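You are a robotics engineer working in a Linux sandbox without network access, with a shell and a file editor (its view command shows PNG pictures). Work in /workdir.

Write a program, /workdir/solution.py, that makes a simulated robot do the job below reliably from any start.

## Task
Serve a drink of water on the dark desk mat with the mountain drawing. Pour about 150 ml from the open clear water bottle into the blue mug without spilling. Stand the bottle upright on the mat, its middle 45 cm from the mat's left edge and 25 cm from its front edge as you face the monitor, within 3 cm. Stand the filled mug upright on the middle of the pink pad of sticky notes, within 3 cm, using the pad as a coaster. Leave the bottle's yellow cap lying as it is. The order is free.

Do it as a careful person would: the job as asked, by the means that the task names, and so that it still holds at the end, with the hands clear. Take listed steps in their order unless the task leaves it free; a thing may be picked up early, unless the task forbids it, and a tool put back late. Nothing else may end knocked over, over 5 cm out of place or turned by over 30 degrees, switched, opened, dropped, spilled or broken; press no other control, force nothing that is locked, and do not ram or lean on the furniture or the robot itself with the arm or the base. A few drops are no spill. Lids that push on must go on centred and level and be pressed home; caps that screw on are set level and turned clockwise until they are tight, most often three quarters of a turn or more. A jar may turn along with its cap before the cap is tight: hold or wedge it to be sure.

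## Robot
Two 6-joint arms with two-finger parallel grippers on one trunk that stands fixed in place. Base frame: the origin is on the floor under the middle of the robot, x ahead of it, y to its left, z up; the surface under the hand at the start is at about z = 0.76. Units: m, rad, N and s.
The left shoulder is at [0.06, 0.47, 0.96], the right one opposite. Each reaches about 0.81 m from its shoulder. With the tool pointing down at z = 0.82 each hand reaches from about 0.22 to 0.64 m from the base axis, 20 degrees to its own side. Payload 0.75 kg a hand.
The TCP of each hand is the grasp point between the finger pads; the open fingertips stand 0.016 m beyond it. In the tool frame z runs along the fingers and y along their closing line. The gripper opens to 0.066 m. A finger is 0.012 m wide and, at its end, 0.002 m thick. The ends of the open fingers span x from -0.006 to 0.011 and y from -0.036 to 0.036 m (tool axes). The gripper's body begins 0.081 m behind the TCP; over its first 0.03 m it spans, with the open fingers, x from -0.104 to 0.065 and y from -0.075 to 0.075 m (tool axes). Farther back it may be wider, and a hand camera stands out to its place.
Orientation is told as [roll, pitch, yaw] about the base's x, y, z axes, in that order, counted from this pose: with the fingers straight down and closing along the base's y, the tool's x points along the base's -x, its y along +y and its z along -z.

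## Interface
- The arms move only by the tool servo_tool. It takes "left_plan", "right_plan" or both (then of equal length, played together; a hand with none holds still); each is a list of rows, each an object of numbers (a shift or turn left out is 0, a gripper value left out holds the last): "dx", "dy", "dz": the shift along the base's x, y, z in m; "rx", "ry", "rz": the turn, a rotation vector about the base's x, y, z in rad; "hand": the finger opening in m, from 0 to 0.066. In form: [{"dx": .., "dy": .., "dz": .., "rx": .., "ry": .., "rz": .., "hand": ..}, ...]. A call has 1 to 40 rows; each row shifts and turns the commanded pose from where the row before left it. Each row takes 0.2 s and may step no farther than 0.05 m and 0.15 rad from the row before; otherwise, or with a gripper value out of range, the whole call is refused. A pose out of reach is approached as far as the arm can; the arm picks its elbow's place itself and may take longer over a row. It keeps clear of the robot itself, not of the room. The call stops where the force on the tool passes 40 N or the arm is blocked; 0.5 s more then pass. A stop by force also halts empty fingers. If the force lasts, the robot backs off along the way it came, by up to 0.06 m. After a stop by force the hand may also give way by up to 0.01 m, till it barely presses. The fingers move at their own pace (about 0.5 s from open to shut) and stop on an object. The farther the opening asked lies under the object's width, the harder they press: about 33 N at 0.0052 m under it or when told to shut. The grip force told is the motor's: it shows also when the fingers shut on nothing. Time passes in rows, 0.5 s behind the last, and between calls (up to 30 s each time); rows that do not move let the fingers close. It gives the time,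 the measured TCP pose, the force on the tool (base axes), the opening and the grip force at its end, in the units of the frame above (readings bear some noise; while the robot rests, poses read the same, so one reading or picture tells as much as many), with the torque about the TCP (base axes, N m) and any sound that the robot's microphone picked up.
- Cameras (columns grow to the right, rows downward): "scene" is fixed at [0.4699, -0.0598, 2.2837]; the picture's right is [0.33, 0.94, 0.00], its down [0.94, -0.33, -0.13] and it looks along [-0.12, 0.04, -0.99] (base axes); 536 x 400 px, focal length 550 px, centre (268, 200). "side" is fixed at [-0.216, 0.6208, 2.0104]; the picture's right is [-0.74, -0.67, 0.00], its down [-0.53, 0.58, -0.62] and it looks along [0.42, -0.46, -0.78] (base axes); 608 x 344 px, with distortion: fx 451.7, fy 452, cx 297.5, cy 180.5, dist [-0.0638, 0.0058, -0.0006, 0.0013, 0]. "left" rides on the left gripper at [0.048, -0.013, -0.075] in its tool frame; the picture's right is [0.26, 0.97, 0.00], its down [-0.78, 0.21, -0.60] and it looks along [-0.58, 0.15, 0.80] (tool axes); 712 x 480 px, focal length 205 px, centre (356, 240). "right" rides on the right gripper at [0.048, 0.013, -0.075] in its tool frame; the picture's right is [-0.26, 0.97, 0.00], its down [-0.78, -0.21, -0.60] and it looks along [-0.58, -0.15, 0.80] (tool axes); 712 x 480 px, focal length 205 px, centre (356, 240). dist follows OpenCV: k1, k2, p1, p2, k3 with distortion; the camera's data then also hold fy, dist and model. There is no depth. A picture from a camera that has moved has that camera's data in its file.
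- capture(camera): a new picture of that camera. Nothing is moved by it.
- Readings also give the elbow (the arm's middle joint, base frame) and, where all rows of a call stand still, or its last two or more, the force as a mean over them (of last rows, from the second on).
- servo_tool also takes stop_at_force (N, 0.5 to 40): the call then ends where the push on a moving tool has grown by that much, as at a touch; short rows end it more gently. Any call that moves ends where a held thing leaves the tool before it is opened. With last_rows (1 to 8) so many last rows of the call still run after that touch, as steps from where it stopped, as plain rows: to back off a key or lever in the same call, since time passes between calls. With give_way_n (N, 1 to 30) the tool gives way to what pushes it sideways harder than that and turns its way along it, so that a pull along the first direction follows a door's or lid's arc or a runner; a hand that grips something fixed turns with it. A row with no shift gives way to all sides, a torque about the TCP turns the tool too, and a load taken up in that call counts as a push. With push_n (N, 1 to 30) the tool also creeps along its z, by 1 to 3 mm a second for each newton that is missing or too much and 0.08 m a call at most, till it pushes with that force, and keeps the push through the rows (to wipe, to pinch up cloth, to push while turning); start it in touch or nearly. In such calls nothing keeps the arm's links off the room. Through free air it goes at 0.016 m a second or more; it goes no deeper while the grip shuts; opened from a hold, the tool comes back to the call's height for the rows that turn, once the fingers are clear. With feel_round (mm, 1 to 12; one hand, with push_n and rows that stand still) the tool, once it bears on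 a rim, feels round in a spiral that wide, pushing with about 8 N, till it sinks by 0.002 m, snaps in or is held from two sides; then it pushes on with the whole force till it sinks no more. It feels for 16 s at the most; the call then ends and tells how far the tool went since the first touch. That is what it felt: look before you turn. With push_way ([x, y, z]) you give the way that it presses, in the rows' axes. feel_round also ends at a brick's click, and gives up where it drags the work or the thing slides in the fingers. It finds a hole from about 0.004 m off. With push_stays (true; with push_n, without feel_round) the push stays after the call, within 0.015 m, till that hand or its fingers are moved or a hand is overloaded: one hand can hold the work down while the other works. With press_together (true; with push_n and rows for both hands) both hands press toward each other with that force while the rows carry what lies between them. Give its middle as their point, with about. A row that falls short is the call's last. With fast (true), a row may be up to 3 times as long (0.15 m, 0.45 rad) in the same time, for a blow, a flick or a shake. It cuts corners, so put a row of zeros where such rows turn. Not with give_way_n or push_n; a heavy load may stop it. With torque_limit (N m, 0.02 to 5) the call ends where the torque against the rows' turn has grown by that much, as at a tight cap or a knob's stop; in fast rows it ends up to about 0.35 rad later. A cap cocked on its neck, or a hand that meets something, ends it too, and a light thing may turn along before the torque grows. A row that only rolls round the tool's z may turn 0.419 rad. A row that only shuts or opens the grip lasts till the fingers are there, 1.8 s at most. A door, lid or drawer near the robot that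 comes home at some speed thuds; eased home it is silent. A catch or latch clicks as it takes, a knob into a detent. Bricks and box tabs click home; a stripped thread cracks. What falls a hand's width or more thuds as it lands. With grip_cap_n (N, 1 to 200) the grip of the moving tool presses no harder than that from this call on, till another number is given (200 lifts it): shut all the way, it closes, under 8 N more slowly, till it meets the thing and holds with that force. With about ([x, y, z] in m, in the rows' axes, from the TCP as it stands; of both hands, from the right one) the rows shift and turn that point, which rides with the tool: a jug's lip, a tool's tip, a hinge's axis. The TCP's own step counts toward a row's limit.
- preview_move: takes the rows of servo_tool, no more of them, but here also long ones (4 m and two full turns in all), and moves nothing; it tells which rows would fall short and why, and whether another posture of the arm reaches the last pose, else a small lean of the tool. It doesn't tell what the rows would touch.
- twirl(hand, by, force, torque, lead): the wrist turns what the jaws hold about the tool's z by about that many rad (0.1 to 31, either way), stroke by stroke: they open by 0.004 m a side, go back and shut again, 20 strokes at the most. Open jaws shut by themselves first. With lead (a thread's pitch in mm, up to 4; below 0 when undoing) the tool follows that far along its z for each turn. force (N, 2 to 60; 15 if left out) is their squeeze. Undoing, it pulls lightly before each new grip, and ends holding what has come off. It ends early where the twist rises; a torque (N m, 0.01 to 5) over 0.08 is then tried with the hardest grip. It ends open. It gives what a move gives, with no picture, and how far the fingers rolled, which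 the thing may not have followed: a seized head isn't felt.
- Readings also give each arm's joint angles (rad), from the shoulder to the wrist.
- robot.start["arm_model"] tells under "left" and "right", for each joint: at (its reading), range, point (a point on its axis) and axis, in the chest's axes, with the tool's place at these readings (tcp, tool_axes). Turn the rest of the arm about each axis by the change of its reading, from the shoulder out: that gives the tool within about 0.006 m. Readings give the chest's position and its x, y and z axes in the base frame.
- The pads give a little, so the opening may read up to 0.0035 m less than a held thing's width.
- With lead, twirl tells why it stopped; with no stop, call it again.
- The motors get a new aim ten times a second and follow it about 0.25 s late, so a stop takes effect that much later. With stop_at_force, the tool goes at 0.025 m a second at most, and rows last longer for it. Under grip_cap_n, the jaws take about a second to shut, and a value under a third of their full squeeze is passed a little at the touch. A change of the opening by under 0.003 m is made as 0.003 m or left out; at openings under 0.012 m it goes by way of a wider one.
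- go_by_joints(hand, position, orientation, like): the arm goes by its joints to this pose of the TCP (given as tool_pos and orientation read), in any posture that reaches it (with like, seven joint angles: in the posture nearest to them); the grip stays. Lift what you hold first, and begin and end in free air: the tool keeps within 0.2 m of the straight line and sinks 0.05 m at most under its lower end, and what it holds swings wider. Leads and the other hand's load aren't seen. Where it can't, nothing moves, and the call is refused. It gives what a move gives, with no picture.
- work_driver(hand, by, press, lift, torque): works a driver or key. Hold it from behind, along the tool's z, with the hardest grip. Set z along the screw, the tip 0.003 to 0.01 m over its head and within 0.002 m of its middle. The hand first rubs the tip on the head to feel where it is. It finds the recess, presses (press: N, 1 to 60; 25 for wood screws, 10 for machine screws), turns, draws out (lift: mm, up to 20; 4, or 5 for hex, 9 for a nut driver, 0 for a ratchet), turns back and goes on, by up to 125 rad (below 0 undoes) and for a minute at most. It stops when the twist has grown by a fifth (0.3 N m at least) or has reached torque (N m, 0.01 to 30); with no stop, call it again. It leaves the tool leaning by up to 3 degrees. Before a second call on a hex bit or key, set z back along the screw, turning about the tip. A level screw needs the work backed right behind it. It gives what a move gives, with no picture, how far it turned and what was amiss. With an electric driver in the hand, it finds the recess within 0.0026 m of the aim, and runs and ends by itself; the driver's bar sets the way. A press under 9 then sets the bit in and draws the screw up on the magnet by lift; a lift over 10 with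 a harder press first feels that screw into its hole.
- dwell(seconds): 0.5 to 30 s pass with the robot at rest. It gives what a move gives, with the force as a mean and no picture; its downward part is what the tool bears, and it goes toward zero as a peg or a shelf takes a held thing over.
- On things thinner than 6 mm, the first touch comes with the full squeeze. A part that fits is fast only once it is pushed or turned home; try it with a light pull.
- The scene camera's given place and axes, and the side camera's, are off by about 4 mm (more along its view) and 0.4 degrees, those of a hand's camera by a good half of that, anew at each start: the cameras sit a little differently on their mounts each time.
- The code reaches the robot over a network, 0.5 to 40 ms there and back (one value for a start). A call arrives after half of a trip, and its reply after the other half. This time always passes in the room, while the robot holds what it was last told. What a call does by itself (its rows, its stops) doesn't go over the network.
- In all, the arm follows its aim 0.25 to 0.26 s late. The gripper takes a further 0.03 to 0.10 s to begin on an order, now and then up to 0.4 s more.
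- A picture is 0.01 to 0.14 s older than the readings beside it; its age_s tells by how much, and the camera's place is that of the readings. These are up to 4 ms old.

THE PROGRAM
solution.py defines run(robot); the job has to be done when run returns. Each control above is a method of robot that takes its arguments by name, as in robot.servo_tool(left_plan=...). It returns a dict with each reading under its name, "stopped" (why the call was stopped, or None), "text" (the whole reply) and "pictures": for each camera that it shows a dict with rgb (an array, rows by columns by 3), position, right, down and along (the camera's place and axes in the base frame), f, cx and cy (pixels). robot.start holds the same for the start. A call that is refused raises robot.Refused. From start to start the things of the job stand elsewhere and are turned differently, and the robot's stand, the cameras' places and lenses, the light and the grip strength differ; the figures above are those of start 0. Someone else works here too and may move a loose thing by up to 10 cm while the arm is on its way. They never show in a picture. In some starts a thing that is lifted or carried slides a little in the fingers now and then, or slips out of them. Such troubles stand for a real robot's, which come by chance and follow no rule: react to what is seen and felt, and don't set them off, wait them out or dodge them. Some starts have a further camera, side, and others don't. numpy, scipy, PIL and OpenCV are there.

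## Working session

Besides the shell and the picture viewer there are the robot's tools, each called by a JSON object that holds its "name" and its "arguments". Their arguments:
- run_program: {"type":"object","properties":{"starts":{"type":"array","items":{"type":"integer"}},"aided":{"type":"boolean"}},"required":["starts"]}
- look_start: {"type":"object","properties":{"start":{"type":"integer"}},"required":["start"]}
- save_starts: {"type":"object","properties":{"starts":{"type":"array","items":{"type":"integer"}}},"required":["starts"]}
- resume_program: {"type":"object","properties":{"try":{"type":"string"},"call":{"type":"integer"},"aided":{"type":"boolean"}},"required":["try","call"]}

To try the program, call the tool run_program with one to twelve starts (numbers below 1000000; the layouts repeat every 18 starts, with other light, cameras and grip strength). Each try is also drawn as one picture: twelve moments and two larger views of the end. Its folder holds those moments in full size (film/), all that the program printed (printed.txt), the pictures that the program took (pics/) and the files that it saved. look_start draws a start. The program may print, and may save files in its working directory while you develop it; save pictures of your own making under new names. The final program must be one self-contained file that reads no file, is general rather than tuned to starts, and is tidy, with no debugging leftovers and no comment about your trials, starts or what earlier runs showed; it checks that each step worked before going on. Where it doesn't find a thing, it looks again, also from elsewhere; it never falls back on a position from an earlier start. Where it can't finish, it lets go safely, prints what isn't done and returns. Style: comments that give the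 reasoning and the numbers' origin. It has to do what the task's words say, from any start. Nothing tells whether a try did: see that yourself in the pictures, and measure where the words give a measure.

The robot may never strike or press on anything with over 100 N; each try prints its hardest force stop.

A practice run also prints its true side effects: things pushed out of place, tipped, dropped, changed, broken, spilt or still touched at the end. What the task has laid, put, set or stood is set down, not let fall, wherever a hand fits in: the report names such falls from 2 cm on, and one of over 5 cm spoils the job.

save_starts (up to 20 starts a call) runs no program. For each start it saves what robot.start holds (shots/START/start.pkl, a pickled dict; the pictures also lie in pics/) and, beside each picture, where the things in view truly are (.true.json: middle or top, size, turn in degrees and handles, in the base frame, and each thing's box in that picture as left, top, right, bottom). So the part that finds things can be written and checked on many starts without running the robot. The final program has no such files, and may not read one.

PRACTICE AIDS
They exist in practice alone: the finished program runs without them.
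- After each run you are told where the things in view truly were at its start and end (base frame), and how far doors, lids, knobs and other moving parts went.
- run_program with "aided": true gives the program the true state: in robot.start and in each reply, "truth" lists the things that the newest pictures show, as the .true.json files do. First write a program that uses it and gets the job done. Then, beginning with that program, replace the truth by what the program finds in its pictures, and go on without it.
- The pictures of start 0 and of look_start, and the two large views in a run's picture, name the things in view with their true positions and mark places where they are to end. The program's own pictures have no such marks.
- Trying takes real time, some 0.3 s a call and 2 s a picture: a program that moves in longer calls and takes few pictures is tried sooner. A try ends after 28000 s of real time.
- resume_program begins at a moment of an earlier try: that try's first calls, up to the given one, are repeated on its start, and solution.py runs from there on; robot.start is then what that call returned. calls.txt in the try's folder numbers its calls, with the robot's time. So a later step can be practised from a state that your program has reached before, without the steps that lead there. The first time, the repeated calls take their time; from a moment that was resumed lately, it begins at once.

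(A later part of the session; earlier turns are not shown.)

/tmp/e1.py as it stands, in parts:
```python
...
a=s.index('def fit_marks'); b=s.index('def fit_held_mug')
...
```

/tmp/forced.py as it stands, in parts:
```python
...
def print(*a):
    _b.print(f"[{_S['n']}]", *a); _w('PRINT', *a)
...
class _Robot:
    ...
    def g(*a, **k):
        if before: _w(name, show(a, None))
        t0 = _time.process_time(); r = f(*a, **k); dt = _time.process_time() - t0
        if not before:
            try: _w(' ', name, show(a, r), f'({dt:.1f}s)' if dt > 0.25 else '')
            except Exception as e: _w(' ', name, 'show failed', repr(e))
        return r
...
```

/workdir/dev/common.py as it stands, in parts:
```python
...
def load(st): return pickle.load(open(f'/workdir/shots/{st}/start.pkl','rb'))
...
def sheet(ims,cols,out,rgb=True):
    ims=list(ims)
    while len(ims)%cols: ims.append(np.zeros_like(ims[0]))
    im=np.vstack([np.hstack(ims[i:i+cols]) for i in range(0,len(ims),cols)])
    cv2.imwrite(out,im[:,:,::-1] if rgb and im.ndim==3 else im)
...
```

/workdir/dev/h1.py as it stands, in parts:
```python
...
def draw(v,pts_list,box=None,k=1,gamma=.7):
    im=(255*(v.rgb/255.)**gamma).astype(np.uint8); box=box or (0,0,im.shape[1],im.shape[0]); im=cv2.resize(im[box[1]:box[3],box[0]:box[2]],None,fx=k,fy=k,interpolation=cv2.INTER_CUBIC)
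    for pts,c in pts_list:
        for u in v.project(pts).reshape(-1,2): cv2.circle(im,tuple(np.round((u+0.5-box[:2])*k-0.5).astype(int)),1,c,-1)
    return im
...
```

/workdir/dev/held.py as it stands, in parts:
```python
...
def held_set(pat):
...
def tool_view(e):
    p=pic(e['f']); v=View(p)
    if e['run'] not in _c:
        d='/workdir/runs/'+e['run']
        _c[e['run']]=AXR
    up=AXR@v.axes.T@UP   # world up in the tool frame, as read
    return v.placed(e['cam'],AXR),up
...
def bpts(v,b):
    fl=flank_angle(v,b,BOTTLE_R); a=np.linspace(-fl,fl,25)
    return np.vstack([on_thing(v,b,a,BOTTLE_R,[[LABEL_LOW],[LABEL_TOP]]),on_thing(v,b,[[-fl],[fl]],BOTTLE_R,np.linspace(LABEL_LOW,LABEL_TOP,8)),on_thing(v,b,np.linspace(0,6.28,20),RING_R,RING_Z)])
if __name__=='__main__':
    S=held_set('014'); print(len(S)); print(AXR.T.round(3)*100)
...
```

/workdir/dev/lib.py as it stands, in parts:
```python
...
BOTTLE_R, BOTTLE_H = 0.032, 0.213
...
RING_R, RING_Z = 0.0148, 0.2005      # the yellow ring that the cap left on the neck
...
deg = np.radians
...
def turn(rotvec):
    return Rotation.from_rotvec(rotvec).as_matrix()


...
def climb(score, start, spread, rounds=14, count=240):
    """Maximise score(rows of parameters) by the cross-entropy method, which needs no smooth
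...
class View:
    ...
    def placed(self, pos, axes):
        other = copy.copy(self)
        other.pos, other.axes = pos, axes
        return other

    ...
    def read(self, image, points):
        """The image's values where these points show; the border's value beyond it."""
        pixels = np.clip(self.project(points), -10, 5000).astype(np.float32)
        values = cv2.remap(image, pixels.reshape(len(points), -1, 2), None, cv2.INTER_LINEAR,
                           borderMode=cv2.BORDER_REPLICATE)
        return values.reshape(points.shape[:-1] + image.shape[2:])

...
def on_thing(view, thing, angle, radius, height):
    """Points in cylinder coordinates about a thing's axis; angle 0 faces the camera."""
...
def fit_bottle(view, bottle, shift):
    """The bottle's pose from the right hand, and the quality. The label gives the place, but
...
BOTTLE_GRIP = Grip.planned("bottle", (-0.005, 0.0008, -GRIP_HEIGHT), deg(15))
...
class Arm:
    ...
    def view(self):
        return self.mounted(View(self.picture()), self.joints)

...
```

View /workdir/v/a.png

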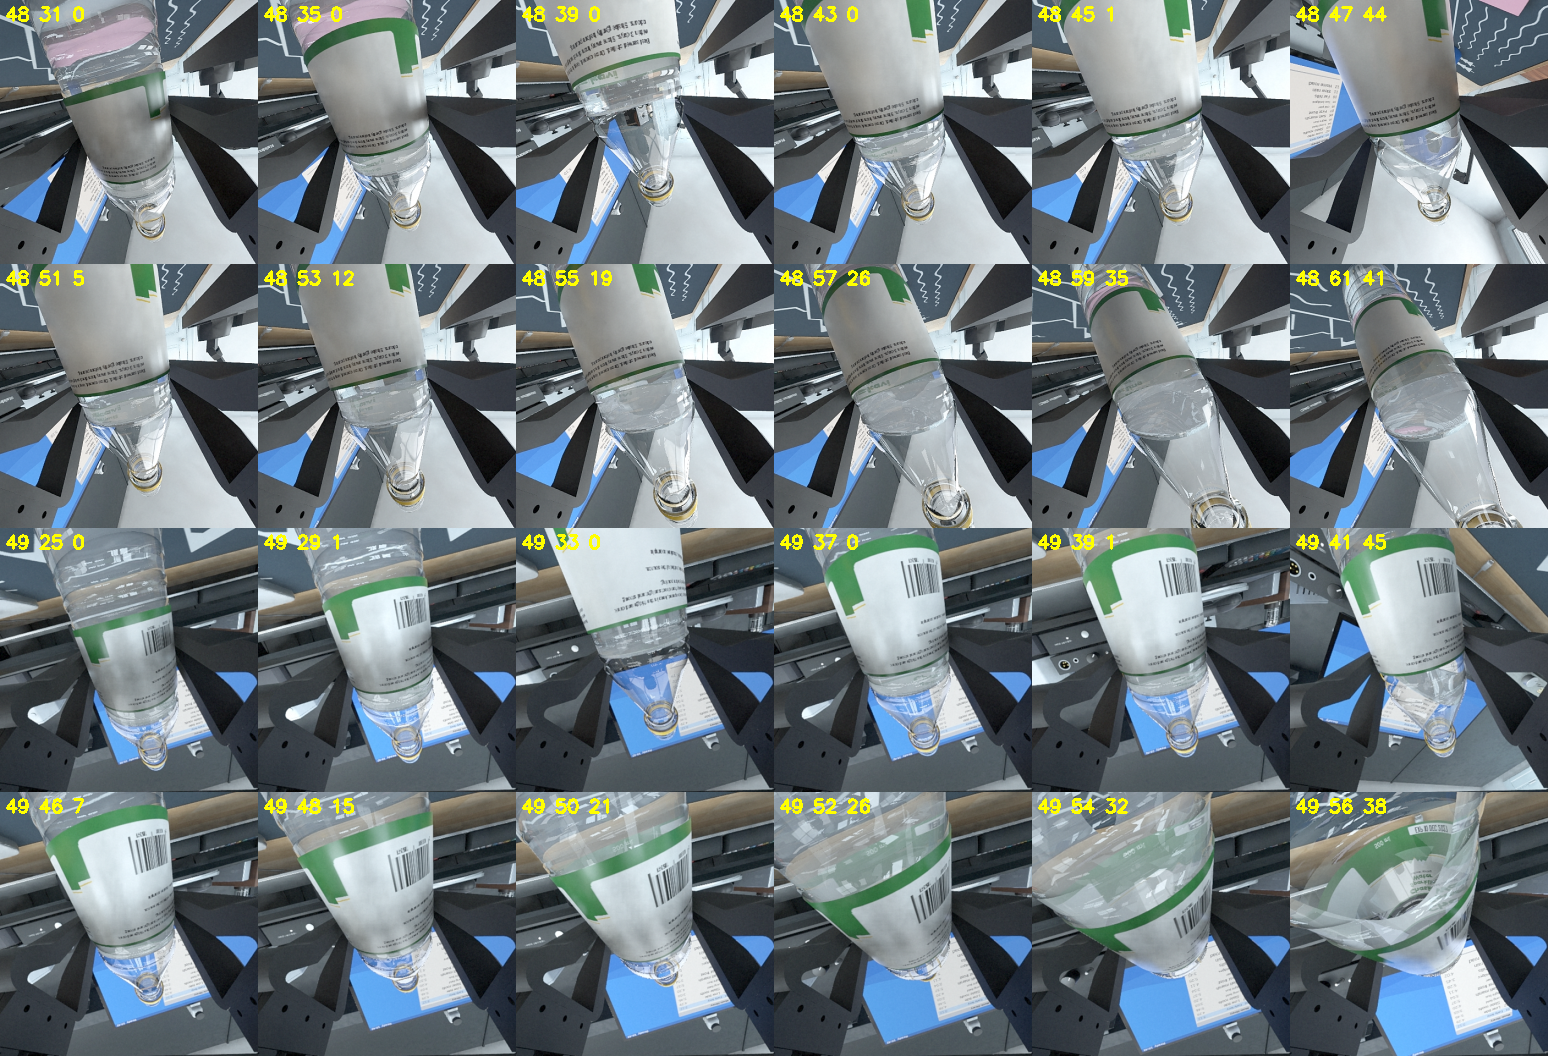

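```bash
cd /workdir/dev && cat > u1.py <<'E'
from held import *
S=held_set('014'); ims=[]
for e in [e for e in S if e['truth']][:0]: pass
for r in sorted({e['run'] for e in S}):
    es=[e for e in S if e['run']==r]; v,up=tool_view(es[0]); g=BOTTLE_GRIP
    b,q=fit_bottle(v,(g.foot,g.axis),0.004)
    v,up=tool_view(es[1]); b,q=max((fit_bottle(v,(b[0]-s*b[1],b[1]),0.004) for s in (.011,.018)),key=lambda x:x[1])
    hs=np.arange(0.055,0.12,0.0002); an=deg(np.arange(-65,65,0.7))
    pts=on_thing(v,b,an[None,:],BOTTLE_R,hs[:,None]).reshape(len(hs),len(an),3)
    ims.append(v.read(v.rgb,pts).astype(np.uint8)[::-1]); gr=np.median(v.read(v.green,pts),1)
    on=hs[gr>0.35]; br=np.where(np.diff(on)>0.0005)[0]
    print(r,'q %.2f'%q,'h %.1f'%(-1000*b[0]@b[1]),'green bands',(1000*on[np.r_[0,br+1]]).round(1),(1000*on[np.r_[br,-1]]).round(1),'top peak %.2f'%gr[hs>0.1].max(), 'depth %.1f side %.1f'%tuple(1000*(b[0]-(b[0]@b[1])*b[1])[[2,1]]))
sheet(ims,8,'/workdir/v/a.png')
E
python u1.py
```

```text
014_start1044 q 1.86 h 102.5 green bands [ 62.2 110.6] [ 65.8 110.8] top peak 0.44 depth -4.0 side -0.8
014_start1045 q 1.72 h 99.6 green bands [62.2] [65.8] top peak 0.18 depth -3.6 side -0.8
014_start1046 q 2.10 h 109.8 green bands [ 62.2  73.4 110.6] [ 66.2  73.4 111.4] top peak 0.68 depth -5.0 side -0.4
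014_start1047 q 1.85 h 108.9 green bands [ 62.2  67.6 110.6] [ 66.4  79.8 111.4] top peak 0.61 depth -4.4 side 1.4
014_start1048 q 2.08 h 107.5 green bands [ 62.2 110.4] [ 66.  111.6] top peak 0.81 depth -4.5 side 0.1
014_start1049 q 1.94 h 101.1 green bands [ 62.2 110.6] [ 66.  111.4] top peak 0.69 depth -4.1 side -0.3
014_start1050 q 2.11 h 102.1 green bands [ 62.2 110.4] [ 66.  111.6] top peak 0.84 depth -4.7 side -0.3
014_start1051 q 1.82 h 107.8 green bands [ 62.2 110.6] [ 65.8 111.2] top peak 0.56 depth -4.3 side -1.4
```

View /workdir/v/a.png

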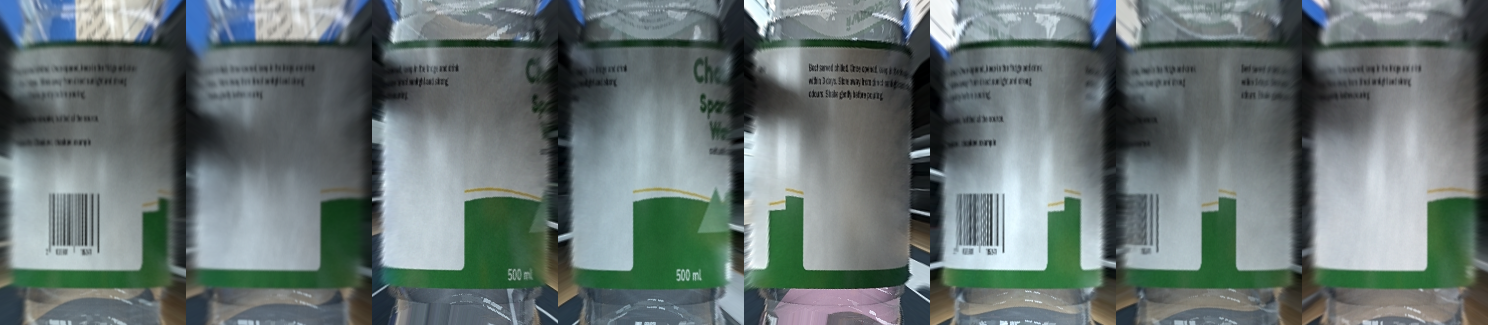

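```bash
cd /workdir/dev && cat > u2.py <<'E'
from held import *
import time
from multiprocessing import Pool
def fit_held(view, pose):
    pos, axes = pose
    around = np.linspace(-1.0, 1.0, 20)
    circle = np.linspace(-np.pi, np.pi, 24, endpoint=False)
    # upright model with the near side towards -z tool
    model = (np.zeros(3), np.array([-1.0, 0, 0]))
    cam = view.placed(axes.T @ (view.pos - pos), axes.T @ view.axes)
    marks = np.vstack([on_thing(cam, model, around, BOTTLE_R, np.array([[0.060], [0.063], [0.0652], [0.109], [0.111], [0.113]])),
                       on_thing(cam, model, circle, RING_R + np.array([[0], [-0.005], [0.004]]), RING_Z)])
    def place(tries, points):
        R = turn(tries[:, 2:3] * [0, 0, 1]) @ turn(tries[:, 1:2] * [0, -1, 0])
        return (points + tries[:, None, :1] * [1, 0, 0]) @ R.transpose(0, 2, 1) + tries[:, None, 3:4] * [0, 0, 1] + tries[:, None, 4:5] * [0, 1, 0]
    cues = cv2.merge([view.green, view.red, view.yellow])
    def parts(tries):
        values = cam.read(cues, place(tries, marks))
        under, low, wide, white, top, over = np.split(values[:, :120], 6, 1)
        ring, inside, outside = np.split(values[:, 120:, 2], 3, 1)
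        return np.array([(np.minimum(low, wide) - under)[..., 0].mean(1),
                np.clip(white - top, 0, 0.7)[..., 1].mean(1), (top - np.maximum(white, over))[..., 0].mean(1),
                2 * (ring - (inside + outside) / 2).mean(1)])
    def score(tries):
        return parts(tries).sum(0) - 0.01 * ((tries[:, 3] + 0.004) / 0.004) ** 2 - 0.01 * (tries[:, 4] / 0.0015) ** 2
    tries = np.stack(np.meshgrid(np.arange(0.08, 0.16, 0.001), deg(np.arange(-30, 61, 3)), deg(np.arange(-8, 9, 4)), -0.004, 0.0, indexing='ij'), -1)
    sc = np.array([score(t.reshape(-1, 5)) for t in tries]).reshape(tries.shape[:-1])
    tries = tries.reshape(-1, 5); sc = sc.ravel(); res = []
    for k in range(4):
        s = tries[sc.argmax()]
        res.append(climb(score, s, (0.002, 0.04, 0.03, 0.002, 0.001), 16, 300))
        sc[(np.abs(tries[:, 0] - s[0]) < 0.008) & (np.abs(tries[:, 1] - s[1]) < deg(8))] = -9
    best, q = max(res, key=itemgetter(1))
    foot, tip = place(best[None], np.array([[0, 0, 0], [-1.0, 0, 0]]))[0]
    return (foot, tip - foot), q, best, parts(best[None])[:, 0], [round(r[1], 2) for r in res]
def one(e):
    v,up=tool_view(e); t=time.process_time(); b,q,x,p,qs=fit_held(v,(np.zeros(3),np.eye(3))); dt=time.process_time()-t
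    tilt=np.degrees(np.arccos(b[1]@up))
    s=f"{e['run'][-6:]} {e['n']:3d} h {1000*x[0]:5.1f} sw {np.degrees(x[1]):5.1f} ln {np.degrees(x[2]):5.1f} d {1000*x[3]:5.1f} s {1000*x[4]:4.1f} tilt {tilt:4.1f} true {e['truth'] and e['truth'][1]} q {q:.2f} {(100*p).round().astype(int)} {qs} {dt:.1f}s"
    im=draw(v,[(bpts(v,b),(255,0,0))],(130,0,600,480)); im=cv2.resize(im,None,fx=.55,fy=.55,interpolation=cv2.INTER_AREA); cv2.putText(im,f"{e['run'][-2:]} {e['n']} {q:.2f}",(5,20),0,.6,(255,255,0),2)
    return s,im,tilt,q
if __name__=='__main__':
    S=sum((held_set(p) for p in sys.argv[1:]),[])
    cv2.setNumThreads(1)
    with Pool(2) as p: R=p.map(one,S)
    for r in R: print(r[0])
    pickle.dump(R,open('/tmp/u2.pkl','wb'))
E
OMP_NUM_THREADS=1 python u2.py 014 013_start1033/
```

```text
rt1044  25 h  90.1 sw  15.7 ln  -0.4 d  -4.1 s -0.8 tilt  2.9 true 0 q 1.71 [86 26 14 46] [1.71, 0.94, 0.97, 1.34] 0.4s
rt1044  30 h 103.3 sw  16.4 ln  -0.9 d  -3.9 s -0.8 tilt  3.1 true 0 q 2.42 [94 58 44 46] [2.42, 1.75, 1.07, 1.79] 0.4s
rt1044  34 h 140.9 sw  18.3 ln   0.9 d  -2.9 s -0.3 tilt  5.7 true 0 q 2.14 [12 70 73 59] [2.14, 2.14, 2.14, 0.81] 0.4s
rt1044  38 h 113.6 sw  15.4 ln  -1.0 d  -3.7 s -0.8 tilt  2.8 true 0 q 2.44 [92 52 52 49] [2.44, 1.97, 0.81, 0.98] 0.4s
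rt1044  40 h 113.8 sw  16.3 ln  -1.0 d  -3.8 s -0.7 tilt  2.2 true 1 q 2.38 [97 49 42 50] [2.38, 1.17, 1.63, 0.84] 0.4s
rt1044  42 h 114.9 sw  17.0 ln   0.2 d  -5.4 s -0.7 tilt 42.1 true 43 q 2.59 [94 59 65 43] [2.59, 1.34, 2.04, 1.68] 0.4s
rt1044  47 h 115.0 sw  17.6 ln  -0.2 d  -5.6 s -0.6 tilt  5.8 true 3 q 2.59 [91 56 62 51] [2.59, 2.58, 1.62, 1.78] 0.4s
rt1044  49 h 115.0 sw  18.1 ln  -0.1 d  -5.7 s -0.5 tilt  6.5 true 4 q 2.62 [91 58 62 51] [2.62, 1.63, 2.62, 2.06] 0.4s
rt1044  51 h 115.3 sw  19.2 ln  -0.2 d  -5.9 s -0.4 tilt  7.8 true 5 q 2.72 [90 61 68 54] [2.72, 1.01, 2.68, 1.9] 0.4s
rt1044  53 h 115.4 sw  22.7 ln   1.8 d  -6.6 s -0.7 tilt 12.5 true 10 q 2.93 [92 66 78 58] [2.93, 2.93, 2.01, 1.99] 0.3s
rt1044  55 h 112.7 sw  27.7 ln   7.9 d  -6.3 s -1.3 tilt 19.7 true 17 q 2.67 [88 53 63 64] [2.67, 1.79, 1.78, 1.72] 0.3s
rt1044  57 h 108.5 sw  24.1 ln   3.4 d  -5.0 s -1.1 tilt 13.2 true 24 q 0.88 [54 25  3  8] [0.88, 0.86, 0.69, 0.86] 0.4s
rt1045  32 h  89.9 sw  16.1 ln  -0.6 d  -4.1 s -0.7 tilt  5.9 true 0 q 1.70 [91 28  9 42] [1.7, 1.16, 1.56, 1.07] 0.4s
rt1045  37 h 100.4 sw  16.3 ln  -0.1 d  -3.6 s -0.9 tilt  6.9 true 1 q 2.20 [95 54 25 46] [2.2, 2.2, 1.2, 1.67] 0.3s
rt1045  41 h 145.5 sw  17.0 ln  -0.4 d  -4.5 s -1.2 tilt  6.8 true 0 q 2.25 [ 0 70 96 60] [2.25, 2.25, 2.23, 1.02] 0.4s
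rt1045  45 h 129.7 sw  15.6 ln  -0.4 d  -3.4 s -0.9 tilt  6.7 true 0 q 2.05 [12 65 72 56] [2.05, 1.22, 1.24, 1.14] 0.4s
rt1045  47 h 129.5 sw  16.2 ln  -0.5 d  -3.4 s -0.9 tilt  7.4 true 0 q 2.11 [ 8 66 75 62] [2.11, 2.11, 1.43, 1.09] 0.4s
rt1045  49 h 129.9 sw  16.1 ln  -0.5 d  -3.8 s -0.8 tilt 36.3 true 44 q 1.75 [15 61 55 44] [1.75, 1.67, 1.41, 1.02] 0.4s
rt1045  54 h 129.2 sw  10.8 ln  -0.1 d  -2.5 s -0.8 tilt  9.2 true 4 q 2.07 [13 65 78 51] [2.07, 1.98, 1.73, 1.32] 0.4s
rt1045  56 h 128.8 sw   8.1 ln   0.8 d  -2.5 s -0.8 tilt 11.4 true 7 q 2.08 [11 68 82 48] [2.08, 1.64, 1.39, 1.06] 0.4s
rt1045  58 h 127.9 sw   3.6 ln   2.2 d  -2.2 s -1.0 tilt 15.8 true 12 q 1.98 [10 70 76 43] [1.98, 1.19, 1.57, 0.98] 0.3s
rt1046  25 h  91.2 sw  15.5 ln  -0.6 d  -5.0 s -0.6 tilt  0.6 true 0 q 2.28 [90 48 38 52] [1.77, 2.28, 1.49, 1.01] 0.4s
rt1046  30 h 110.8 sw  15.4 ln  -0.8 d  -4.9 s -0.4 tilt  0.4 true 0 q 2.81 [90 64 65 63] [2.81, 2.23, 1.14, 2.81] 0.4s
rt1046  35 h 143.4 sw  17.1 ln  -1.5 d  -5.1 s -0.6 tilt  1.3 true 0 q 2.41 [ 0 70 99 72] [2.41, 1.83, 0.99, 1.49] 0.4s
rt1046  40 h 133.6 sw  16.8 ln  -1.7 d  -3.9 s -1.3 tilt  1.2 true 1 q 2.54 [25 68 92 71] [2.54, 1.08, 2.54, 1.75] 0.4s
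rt1047  25 h  90.7 sw  15.6 ln  -1.2 d  -4.5 s  1.4 tilt  2.9 true 1 q 2.05 [85 38 25 58] [1.51, 2.05, 1.51, 0.99] 0.4s
rt1047  29 h 109.9 sw  16.5 ln  -0.1 d  -4.5 s  1.3 tilt  4.3 true 0 q 2.67 [87 60 60 61] [2.67, 1.97, 1.93, 1.29] 0.4s
rt1047  33 h 137.4 sw  18.0 ln  -1.9 d  -1.2 s  0.7 tilt  2.7 true 1 q 2.64 [ 19  70 100  75] [2.64, 1.29, 2.64, 1.04] 0.4s
rt1047  37 h 113.5 sw  15.5 ln   0.1 d  -5.4 s  0.8 tilt  4.1 true 0 q 2.50 [89 51 51 59] [2.5, 2.07, 1.08, 1.3] 0.4s
rt1047  39 h 148.1 sw  19.5 ln  -1.1 d   4.1 s  1.6 tilt  3.3 true 2 q 1.65 [ 0 70 98  3] [1.62, 1.63, 1.43, 1.65] 0.4s
rt1047  41 h 148.6 sw  19.4 ln  -0.5 d   4.4 s  1.3 tilt 39.5 true 42 q 1.53 [ 1 65 86  6] [1.53, 1.53, 1.24, 1.53] 0.4s
rt1048  31 h  90.0 sw  15.4 ln  -0.5 d  -4.4 s  0.1 tilt  2.3 true 0 q 2.19 [84 38 41 56] [2.19, 1.22, 1.77, 0.91] 0.4s
rt1048  35 h 108.4 sw  15.9 ln  -0.7 d  -4.1 s  0.3 tilt  2.7 true 0 q 2.76 [91 62 66 58] [2.76, 1.2, 2.19, 1.14] 0.4s
rt1048  39 h 145.2 sw  15.9 ln  -0.6 d  -5.0 s  0.5 tilt  2.3 true 0 q 2.38 [ 0 70 92 77] [2.38, 2.38, 1.05, 1.46] 0.4s
rt1048  43 h 117.2 sw  16.7 ln  -0.0 d  -1.9 s -0.2 tilt  2.8 true 0 q 2.32 [ 5 70 96 62] [2.32, 1.83, 1.14, 1.13] 0.3s
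rt1048  45 h 117.5 sw  17.1 ln  -0.1 d  -2.1 s -0.1 tilt  2.1 true 1 q 2.35 [ 6 70 96 64] [2.31, 2.35, 1.32, 1.23] 0.4s
rt1048  47 h 121.4 sw  15.4 ln   0.0 d  -6.3 s  0.3 tilt 46.7 true 44 q 2.15 [14 65 89 48] [2.15, 2.13, 1.79, 1.67] 0.4s
rt1048  51 h 118.5 sw  20.4 ln  -0.3 d  -3.0 s -0.0 tilt  7.5 true 5 q 2.41 [ 4 70 99 68] [2.41, 2.03, 2.41, 1.36] 0.4s
rt1048  53 h 120.9 sw  27.2 ln  -1.0 d  -5.2 s  0.4 tilt 14.8 true 12 q 2.14 [ 3 62 72 76] [2.14, 2.06, 2.14, 1.26] 0.4s
rt1048  55 h 122.3 sw  30.8 ln  -5.9 d -10.0 s  2.4 tilt 19.5 true 19 q 2.45 [20 68 76 86] [2.34, 2.45, 0.97, 0.97] 0.4s
rt1048  57 h 119.0 sw  34.2 ln -12.2 d  -4.3 s  1.0 tilt 25.0 true 26 q 2.45 [72 70 88 16] [2.45, 2.03, 1.2, 0.92] 0.4s
rt1048  59 h 115.8 sw  37.5 ln -13.7 d   5.1 s  1.1 tilt 27.3 true 35 q 1.70 [ 5 69 85 18] [1.7, 0.95, 0.94, 0.86] 0.4s
rt1048  61 h 120.3 sw  41.7 ln -14.6 d  -3.2 s  0.9 tilt 29.4 true 41 q 1.04 [ 0 46 47 10] [1.04, 0.88, 0.8, 1.0] 0.4s
rt1049  25 h  89.9 sw  15.8 ln   0.1 d  -4.8 s -0.1 tilt  2.3 true 0 q 1.98 [92 34 22 50] [1.98, 1.06, 1.51, 0.76] 0.3s
rt1049  29 h 101.8 sw  15.9 ln   1.0 d  -3.9 s -0.3 tilt  1.9 true 1 q 2.63 [94 56 61 52] [2.63, 2.63, 2.63, 1.11] 0.4s
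rt1049  33 h 138.2 sw  16.3 ln  -0.4 d  -5.3 s -0.2 tilt  3.2 true 0 q 2.51 [ 3 70 99 79] [2.51, 1.26, 2.51, 1.15] 0.3s
rt1049  37 h 114.3 sw  15.6 ln  -0.8 d  -5.1 s -0.2 tilt  2.7 true 0 q 2.52 [91 50 52 59] [2.52, 2.3, 1.73, 1.17] 0.4s
rt1049  39 h 114.3 sw  16.1 ln  -0.7 d  -5.3 s -0.0 tilt  3.5 true 1 q 2.88 [94 60 69 66] [2.88, 2.88, 1.94, 1.94] 0.4s
rt1049  41 h 114.4 sw  16.2 ln  -0.5 d  -5.3 s -0.3 tilt 47.0 true 45 q 2.88 [92 63 64 69] [2.88, 2.69, 1.44, 2.88] 0.4s
rt1049  46 h 113.2 sw   8.5 ln  -1.1 d  -4.3 s -0.2 tilt  6.2 true 7 q 2.65 [94 62 59 50] [2.65, 2.65, 1.12, 2.65] 0.4s
rt1049  48 h 112.8 sw   0.3 ln  -0.8 d  -4.7 s -0.3 tilt 14.0 true 15 q 2.17 [83 51 39 45] [2.17, 2.17, 1.59, 1.22] 0.4s
rt1049  50 h 109.3 sw  -3.4 ln  -3.5 d  -2.8 s -1.1 tilt 18.9 true 21 q 1.46 [90  9  0 48] [1.46, 1.34, 1.16, 1.06] 0.4s
rt1049  52 h  96.7 sw   5.5 ln  -7.0 d  -4.6 s -2.0 tilt 12.3 true 26 q 1.41 [98 30  2 12] [1.41, 1.23, 1.41, 0.88] 0.4s
rt1049  54 h  81.8 sw   6.6 ln -13.9 d  -2.3 s -0.1 tilt 16.9 true 32 q 1.28 [100  27   0   1] [1.18, 0.9, 1.28, 0.84] 0.3s
rt1049  56 h 155.8 sw  13.8 ln -10.6 d  -5.3 s  1.6 tilt 11.1 true 38 q 0.89 [ 0 44 44  2] [0.77, 0.66, 0.81, 0.89] 0.3s
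rt1050  27 h  89.9 sw  15.4 ln   0.3 d  -4.6 s -0.5 tilt  1.6 true 0 q 2.01 [90 39 29 43] [2.01, 0.99, 2.01, 0.78] 0.4s
rt1050  32 h 103.1 sw  16.1 ln   0.5 d  -4.7 s -0.4 tilt  1.4 true 0 q 2.85 [97 62 77 49] [2.85, 2.12, 2.85, 1.06] 0.3s
rt1050  36 h 142.6 sw  16.4 ln   0.1 d  -4.0 s -0.5 tilt  1.6 true 0 q 2.53 [ 0 70 99 85] [2.53, 2.53, 1.25, 1.62] 0.4s
rt1050  40 h 120.4 sw  15.3 ln  -0.1 d  -5.7 s -0.2 tilt  1.3 true 0 q 2.66 [44 70 92 60] [2.66, 1.52, 1.11, 2.2] 0.4s
rt1050  42 h 120.4 sw  16.2 ln  -0.1 d  -5.8 s -0.3 tilt  1.6 true 1 q 2.75 [47 70 96 63] [2.75, 2.27, 1.38, 1.3] 0.4s
rt1050  44 h 120.5 sw  16.3 ln   0.1 d  -6.2 s -0.5 tilt 44.9 true 44 q 2.68 [49 69 90 61] [2.68, 2.15, 1.9, 1.26] 0.4s
rt1050  49 h 120.7 sw  20.6 ln  -0.5 d  -7.1 s -0.1 tilt  6.7 true 6 q 2.72 [46 68 90 68] [2.72, 2.22, 1.19, 1.29] 0.4s
rt1050  51 h 121.9 sw  29.0 ln  -2.4 d  -9.5 s  0.2 tilt 15.4 true 15 q 2.76 [55 68 82 74] [2.76, 2.17, 1.97, 2.13] 0.4s
rt1050  53 h 122.7 sw  35.3 ln  -4.8 d -11.1 s  0.6 tilt 22.0 true 22 q 2.58 [82 67 82 30] [1.79, 2.58, 2.26, 0.73] 0.4s
rt1050  55 h 124.4 sw  35.6 ln  -7.1 d  -1.5 s -1.9 tilt 22.9 true 29 q 2.63 [84 70 98 13] [2.63, 1.54, 2.63, 0.63] 0.3s
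rt1050  57 h 127.1 sw  44.9 ln -13.2 d  -4.6 s -0.6 tilt 32.8 true 38 q 1.97 [64 59 72  1] [1.61, 1.6, 1.97, 1.42] 0.3s
rt1050  59 h 127.3 sw  40.0 ln  -9.6 d   1.9 s -0.1 tilt 26.7 true 42 q 1.48 [ 0 67 82  1] [1.48, 1.48, 1.48, 0.58] 0.4s
rt1051  27 h  89.2 sw  16.2 ln   1.1 d  -4.6 s -1.4 tilt  1.0 true 1 q 1.70 [89 27 13 43] [1.7, 0.91, 0.85, 1.3] 0.4s
rt1051  32 h 108.8 sw  16.9 ln   1.4 d  -4.3 s -1.5 tilt  1.4 true 1 q 2.56 [93 60 59 45] [2.56, 2.56, 2.2, 0.93] 0.4s
rt1051  36 h 139.7 sw  18.0 ln   1.3 d  -2.2 s -1.1 tilt  2.4 true 1 q 2.52 [  9  70 100  74] [2.52, 1.21, 2.5, 2.51] 0.3s
rt1051  40 h 123.6 sw  15.4 ln   0.6 d  -4.0 s -1.3 tilt  1.8 true 0 q 2.34 [16 70 93 56] [2.34, 1.72, 2.18, 1.06] 0.4s
rt1051  42 h 127.6 sw  19.6 ln   0.5 d  -9.8 s -1.2 tilt  4.2 true 3 q 2.18 [14 67 77 62] [2.18, 1.5, 2.05, 0.93] 0.3s
rt1051  44 h 124.5 sw  21.8 ln   0.1 d  -6.0 s -1.9 tilt 46.0 true 43 q 2.17 [ 0 69 95 55] [2.17, 1.63, 2.17, 0.94] 0.4s
rt1051  51 h 125.4 sw  11.7 ln  -0.7 d  -7.8 s -1.4 tilt  4.2 true 4 q 2.13 [ 7 70 91 47] [2.08, 2.13, 1.27, 1.71] 0.4s
rt1033  64 h 111.3 sw  18.3 ln  -0.7 d  -4.4 s -2.1 tilt  3.4 true 0 q 1.51 [ 0 49 60 45] [1.51, 1.32, 1.22, 1.25] 0.4s
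rt1033  68 h 111.2 sw  18.4 ln  -0.5 d  -4.3 s -1.5 tilt  3.5 true 0 q 1.52 [-1 49 60 44] [1.52, 1.33, 1.33, 1.2] 0.4s
rt1033  72 h 111.2 sw  18.6 ln  -0.8 d  -4.3 s -1.9 tilt  2.4 true 1 q 1.59 [ 0 51 60 51] [1.59, 1.2, 1.28, 1.36] 0.4s
rt1033 113 h  90.8 sw  16.3 ln  -0.2 d  -5.1 s -1.0 tilt  1.8 true 1 q 1.88 [86 39 17 47] [1.88, 1.46, 1.24, 1.02] 0.4s
rt1033 119 h 138.6 sw  26.4 ln  -1.1 d  -4.3 s -0.7 tilt 12.5 true 10 q 2.47 [16 70 94 67] [2.47, 2.46, 1.08, 0.88] 0.4s
rt1033 122 h 140.0 sw  31.7 ln   1.2 d  -7.4 s -0.9 tilt 46.1 true 44 q 2.12 [ 7 69 81 56] [1.8, 2.12, 0.96, 1.64] 0.4s
rt1033 197 h 139.9 sw  32.9 ln   0.5 d  -7.6 s -0.7 tilt 12.7 true 11 q 2.39 [ 6 69 92 73] [2.39, 1.8, 1.79, 1.13] 0.4s
rt1033 203 h 126.4 sw -14.2 ln   5.6 d   0.5 s  1.6 tilt 37.8 true 41 q 0.56 [27  5  0 26] [0.56, 0.47, 0.4, 0.41] 0.3s
```

```bash
cd /workdir/dev && cat > u3.py <<'E'
from common import *
import sys
R=pickle.load(open('/tmp/u2.pkl','rb')); want=[a.split(':') for a in sys.argv[1:]]
sheet([r[1] for a,b in want for r in R if r[0].split()[0].endswith(a) and r[0].split()[1]==b],6,'/workdir/v/a.png')
E
python u3.py 47:37 47:39 47:41 33:64 33:119 33:203 44:55 44:57 48:57 48:59 48:61 49:48 49:50 49:52 49:54 49:56 50:55 50:57
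```

```text
(no output)
```

View /workdir/v/a.png

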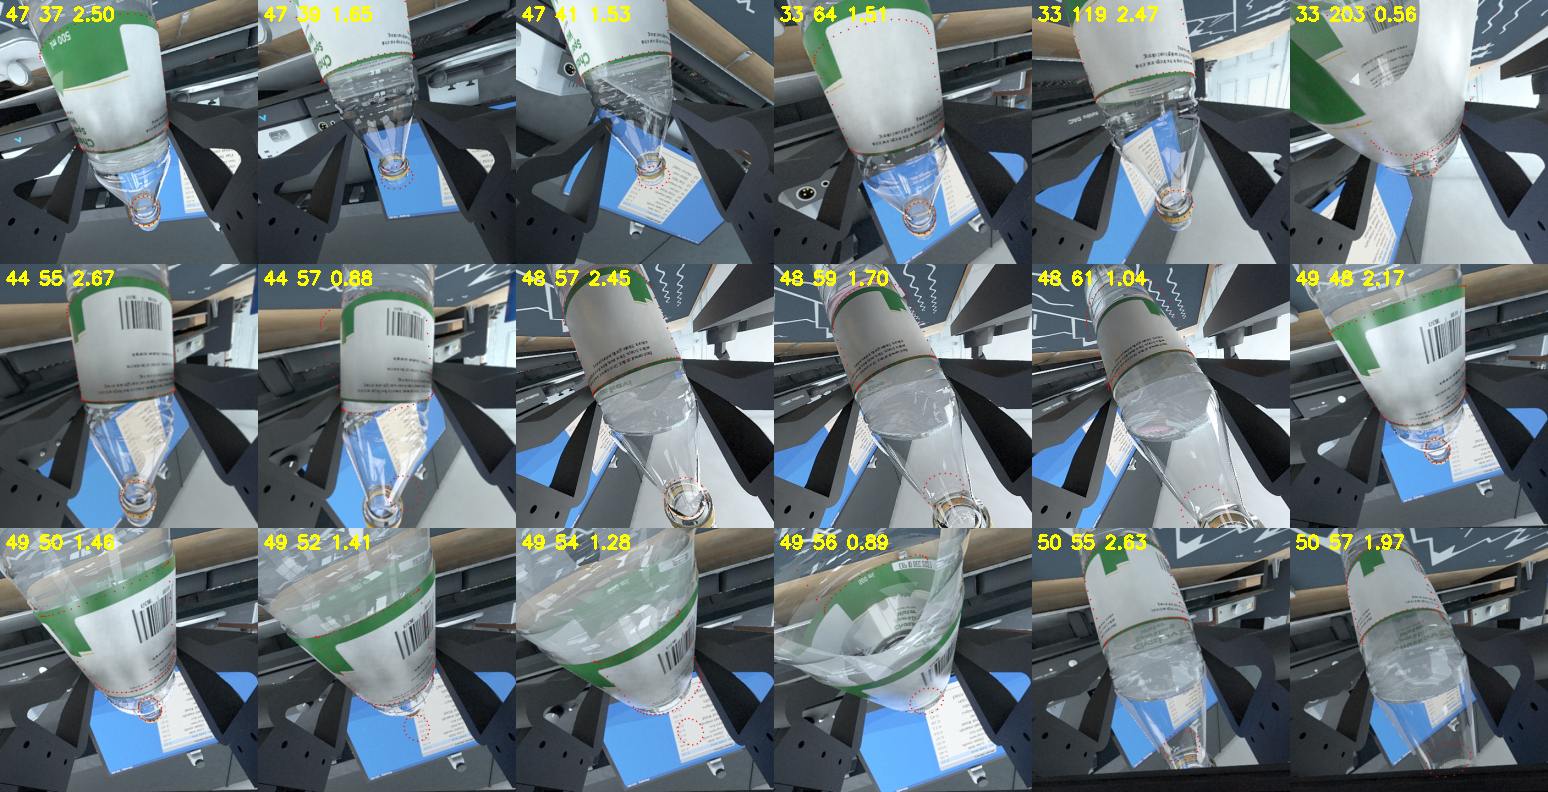

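```bash
cd /workdir/dev && cat > u4.py <<'E'
from held import *
import time
from multiprocessing import Pool
def make(cam):
    model = (np.zeros(3), np.array([-1.0, 0, 0]))
    heights = np.array([0.060, 0.063, 0.0652, 0.109, 0.111, 0.113])
    marks = np.vstack([on_thing(cam, model, np.linspace(-1, 1, 20), BOTTLE_R, heights[:, None]),
                       on_thing(cam, model, np.linspace(-np.pi, np.pi, 20, endpoint=False), RING_R + np.array([[0], [-0.005], [0.004]]), RING_Z)])
    def place(tries, points):
        R = turn(tries[:, 2:3] * [0, 0, 1]) @ turn(tries[:, 1:2] * [0, -1, 0])
        return (points + tries[:, None, :1] * [1, 0, 0]) @ R.transpose(0, 2, 1) + tries[:, None, 3:4] * [0, 0, 1] + tries[:, None, 4:5] * [0, 1, 0]
    cues = cv2.merge([cam.green, cam.red, cam.yellow])
    def parts(tries):
        under, low, wide, white, top, over, ring, inside, outside = np.split(cam.read(cues, place(tries, marks)), 9, 1)
        return np.array([(np.minimum(low, wide) - under)[..., 0].mean(1),
                np.clip(white - top, 0, 0.7)[..., 1].mean(1), (top - np.maximum(white, over))[..., 0].mean(1),
                (2 * ring - inside - outside)[..., 2].mean(1)])
    def score(tries):
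        return parts(tries).sum(0) - 0.01 * ((tries[:, 3] + 0.004) / 0.004) ** 2 - 0.01 * (tries[:, 4] / 0.0015) ** 2
    return place,parts,score
SP=np.array((0.002, 0.04, 0.03, 0.002, 0.001))
def gridv(depths,leans=np.arange(-8,9,4),sw=3):
    return np.stack(np.meshgrid(np.arange(0.08, 0.16, 0.001), deg(np.arange(-15, 46, sw)), deg(leans), depths, 0.0, indexing='ij'), -1)
def A(score,k=4,depths=-0.004,again=0,sp=SP,count=300,**kw):
    tries=gridv(depths,**kw); sc=np.array([score(t.reshape(-1,5)) for t in tries]).ravel(); tries=tries.reshape(-1,5)
    res=[climb(score,s,sp,16,count) for s in tries[np.argsort(-sc)[:k]]]
    b=max(res,key=itemgetter(1))
    for _ in range(again): b=climb(score,b[0],sp*1.5,16,600)
    return b
def Bv(score,n=30000,k=6,count=300):
    tries=np.random.default_rng(0).uniform((0.08,deg(-15),-0.15,-0.011,-0.002),(0.16,deg(45),0.15,0.002,0.002),(n,5))
    sc=np.concatenate([score(t) for t in np.split(tries,n//1000)])
    return max((climb(score,s,SP,16,count) for s in tries[np.argsort(-sc)[:k]]),key=itemgetter(1))
VAR={'A4':lambda s:A(s),'A12':lambda s:A(s,12),'A8d':lambda s:A(s,8,[-0.008,-0.004,0.0]),'A8d2':lambda s:A(s,8,[-0.008,-0.004,0.0],leans=np.arange(-9,10,3),sw=2),'A4ag':lambda s:A(s,4,again=2),'B':Bv,'B60':lambda s:Bv(s,60000,10),'B100':lambda s:Bv(s,100000,16,400)}
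def one(e):
    v,up=tool_view(e); place,parts,score=make(v); r={}
    for k,f in VAR.items():
        t=time.process_time(); x,q=f(score); r[k]=(x,q,time.process_time()-t)
    return e,r
if __name__=='__main__':
    S=held_set('014')+held_set('013_start1033/')+held_set('013_start1037/')+held_set('011')[::4]
    S=[e for e in S if not(e['truth'] and 23<e['truth'][1]<42.5 and e['n']>50 and e['run'].startswith('014'))]
    cv2.setNumThreads(1)
    with Pool(2) as p: R=p.map(one,S,1)
    print(len(R))
    for k in VAR:
        loss=np.array([max(v[1] for v in r.values())-r[k][1] for e,r in R]); 
        print(k,'t %.1f'%np.mean([r[k][2] for e,r in R]),'>0.1:',[(e['run'][-2:],e['n'],round(l,2)) for (e,r),l in zip(R,loss) if l>0.1])
E
time OMP_NUM_THREADS=1 python u4.py
```

```text
96
A4 t 0.2 >0.1: [('47', 39, np.float64(0.21)), ('47', 41, np.float64(0.65)), ('33', 64, np.float64(0.46)), ('33', 68, np.float64(0.54)), ('33', 72, np.float64(0.51)), ('33', 203, np.float64(0.17)), ('37', 79, np.float64(1.07)), ('37', 163, np.float64(0.83)), ('37', 167, np.float64(0.84)), ('37', 170, np.float64(0.93)), ('20', 126, np.float64(0.49)), ('21', 157, np.float64(0.43)), ('23', 173, np.float64(0.16)), ('24', 40, np.float64(0.66)), ('25', 67, np.float64(0.5)), ('30', 88, np.float64(0.23))]
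A12 t 0.6 >0.1: [('47', 41, np.float64(0.65)), ('33', 64, np.float64(0.46)), ('33', 68, np.float64(0.5)), ('33', 72, np.float64(0.26)), ('37', 167, np.float64(0.66)), ('37', 170, np.float64(0.93)), ('20', 126, np.float64(0.48)), ('30', 88, np.float64(0.23))]
A8d t 0.6 >0.1: [('47', 39, np.float64(0.21)), ('47', 41, np.float64(0.65)), ('33', 64, np.float64(0.46)), ('33', 68, np.float64(0.54)), ('33', 72, np.float64(0.51)), ('20', 126, np.float64(0.49)), ('30', 88, np.float64(0.17))]
A8d2 t 1.0 >0.1: [('47', 39, np.float64(0.21)), ('23', 173, np.float64(0.16)), ('30', 88, np.float64(0.17))]
A4ag t 0.5 >0.1: [('47', 39, np.float64(0.21)), ('47', 41, np.float64(0.65)), ('33', 64, np.float64(0.46)), ('33', 68, np.float64(0.5)), ('33', 72, np.float64(0.51)), ('33', 203, np.float64(0.17)), ('37', 79, np.float64(1.07)), ('37', 170, np.float64(0.93)), ('20', 126, np.float64(0.49)), ('21', 157, np.float64(0.43)), ('23', 173, np.float64(0.13)), ('25', 67, np.float64(0.5)), ('30', 88, np.float64(0.23))]
B t 0.6 >0.1: [('47', 39, np.float64(0.21)), ('47', 41, np.float64(0.65)), ('33', 64, np.float64(0.46)), ('33', 68, np.float64(0.5)), ('33', 72, np.float64(0.51)), ('33', 203, np.float64(0.1)), ('37', 208, np.float64(0.34)), ('20', 126, np.float64(0.49))]
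B60 t 1.1 >0.1: [('47', 39, np.float64(0.21)), ('47', 41, np.float64(0.65))]
B100 t 2.1 >0.1: [('47', 39, np.float64(0.21)), ('47', 41, np.float64(0.65))]
real	5m25.377s
user	9m53.815s
sys	0m50.160s
```

```bash
cd /workdir && cat > dev/st.py <<'E'
import glob,re,numpy as np
nums=lambda s:np.array([float(x) for x in s.split()])
for f in sorted(glob.glob('/workdir/runs/*/out.txt')):
    t=open(f).read()
    E=[nums(x) for x in re.findall(r'pouring_way tilt [\d.-]+ err \[([^]]*)\]',t)]
    D=[(np.linalg.norm(nums(a)),float(b)) for a,b in re.findall(r'fit_ring d \[([^]]*)\] q ([\d.-]+)',t)]
    Q={}
    for n,q in re.findall(r'\[ *(\d+) +[\d.]+\] +fit_mug .* q ([\d.-]+)',t): Q[n]=max(Q.get(n,-1),float(q))
    if E and D: 
        D=np.array(D); E=np.array(E); print(f.split('/')[-2],'max err %.0f'%np.linalg.norm(E,axis=1).max(),E[np.linalg.norm(E,axis=1).argmax()],'first',D[:2,0].round(),'later max %.0f'%D[2:,0][D[2:,1]>.2].max(),'qmin %.2f'%D[:,1].min(),'n<.2',(D[:,1]<.2).sum(),'mug q',np.sort(list(Q.values()))[:3])
E
python dev/st.py
```

```text
009_start11 max err 5 [ 2.2 -4.6 -0.4] first [4. 3.] later max 3 qmin 0.48 n<.2 0 mug q [0.77 0.84 0.88]
009_start14 max err 5 [-0.6  3.6  2.7] first [3. 2.] later max 3 qmin 0.43 n<.2 0 mug q [0.62 0.65 0.73]
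009_start26 max err 20 [ 14.4 -14.1  -2.8] first [11.  8.] later max 7 qmin 0.48 n<.2 0 mug q [0.61 0.71 0.75]
009_start34 max err 15 [ 0.9  5.  14.1] first [11.  7.] later max 6 qmin 0.41 n<.2 0 mug q [0.84 0.94 1.01]
009_start40 max err 15 [-8.9  0.8 11.9] first [12.  7.] later max 4 qmin 0.42 n<.2 0 mug q [0.8  0.83 0.9 ]
009_start41 max err 10 [ 4.1 -8.8 -0.6] first [5. 3.] later max 5 qmin 0.50 n<.2 0 mug q [0.82 0.89 0.99]
009_start42 max err 6 [ 5.3  0.3 -1.7] first [4. 2.] later max 2 qmin 0.53 n<.2 0 mug q [0.6  0.67 0.74]
009_start43 max err 6 [ 4.3 -4.2 -1.1] first [2. 1.] later max 3 qmin 0.50 n<.2 0 mug q [0.84 0.85 0.89]
009_start44 max err 10 [ 2.8 -8.4 -4.2] first [6. 3.] later max 3 qmin 0.47 n<.2 0 mug q [0.71 0.74 0.79]
009_start45 max err 9 [ 7.1 -5.7  0.2] first [5. 2.] later max 3 qmin 0.44 n<.2 0 mug q [0.9  0.92 0.95]
009_start46 max err 6 [ 4.6 -2.6  2.4] first [4. 2.] later max 2 qmin 0.52 n<.2 0 mug q [0.4  0.63 0.8 ]
009_start48 max err 12 [-5.8 -2.2 10.5] first [12.  5.] later max 5 qmin 0.52 n<.2 0 mug q [0.82 0.83 0.83]
011_start1012 max err 12 [  4.1 -10.8   1.6] first [8. 5.] later max 3 qmin 0.48 n<.2 0 mug q [0.82 0.94 0.96]
011_start1020 max err 7 [ 0.4 -1.6  7.3] first [7. 5.] later max 3 qmin 0.46 n<.2 0 mug q [0.97 1.03 1.03]
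011_start1021 max err 19 [16.2 -8.8 -1.7] first [13.  7.] later max 4 qmin 0.44 n<.2 0 mug q [0.82 0.83 0.85]
011_start1022 max err 11 [ 9.1 -6.3 -1.9] first [3. 2.] later max 4 qmin 0.47 n<.2 0 mug q [0.61 0.68 0.72]
011_start1023 max err 10 [ 2.9 -9.6  2.8] first [7. 4.] later max 4 qmin 0.45 n<.2 0 mug q [0.76 0.82 0.84]
011_start1024 max err 13 [-4.3  1.4 12.1] first [11.  5.] later max 3 qmin 0.44 n<.2 0 mug q [0.98 1.09 1.1 ]
011_start1025 max err 10 [-1.7  7.2  6.7] first [9. 4.] later max 5 qmin 0.51 n<.2 0 mug q [0.8  0.86 1.04]
011_start1030 max err 24 [23.7 -4.6 -0.1] first [13. 10.] later max 7 qmin 0.47 n<.2 0 mug q [0.71 0.71 0.83]
012_start1028 max err 10 [ 8.9 -3.  -2.3] first [4. 3.] later max 4 qmin 0.50 n<.2 0 mug q [0.8  0.8  0.88]
013_start1028 max err 9 [ 8.3 -2.4 -1.9] first [6. 3.] later max 3 qmin 0.50 n<.2 0 mug q [0.85 0.88 0.94]
013_start1033 max err 57 [ 28.6 -47.9 -12.4] first [32. 34.] later max 21 qmin 0.32 n<.2 0 mug q [0.63 0.65 0.72]
013_start1035 max err 21 [-7.  11.1 16.7] first [4. 2.] later max 10 qmin 0.42 n<.2 0 mug q [0.85 0.92 0.94]
013_start1037 max err 4 [0.5 1.1 3.8] first [4. 2.] later max 4 qmin 0.45 n<.2 0 mug q [0.66 0.76 0.89]
```

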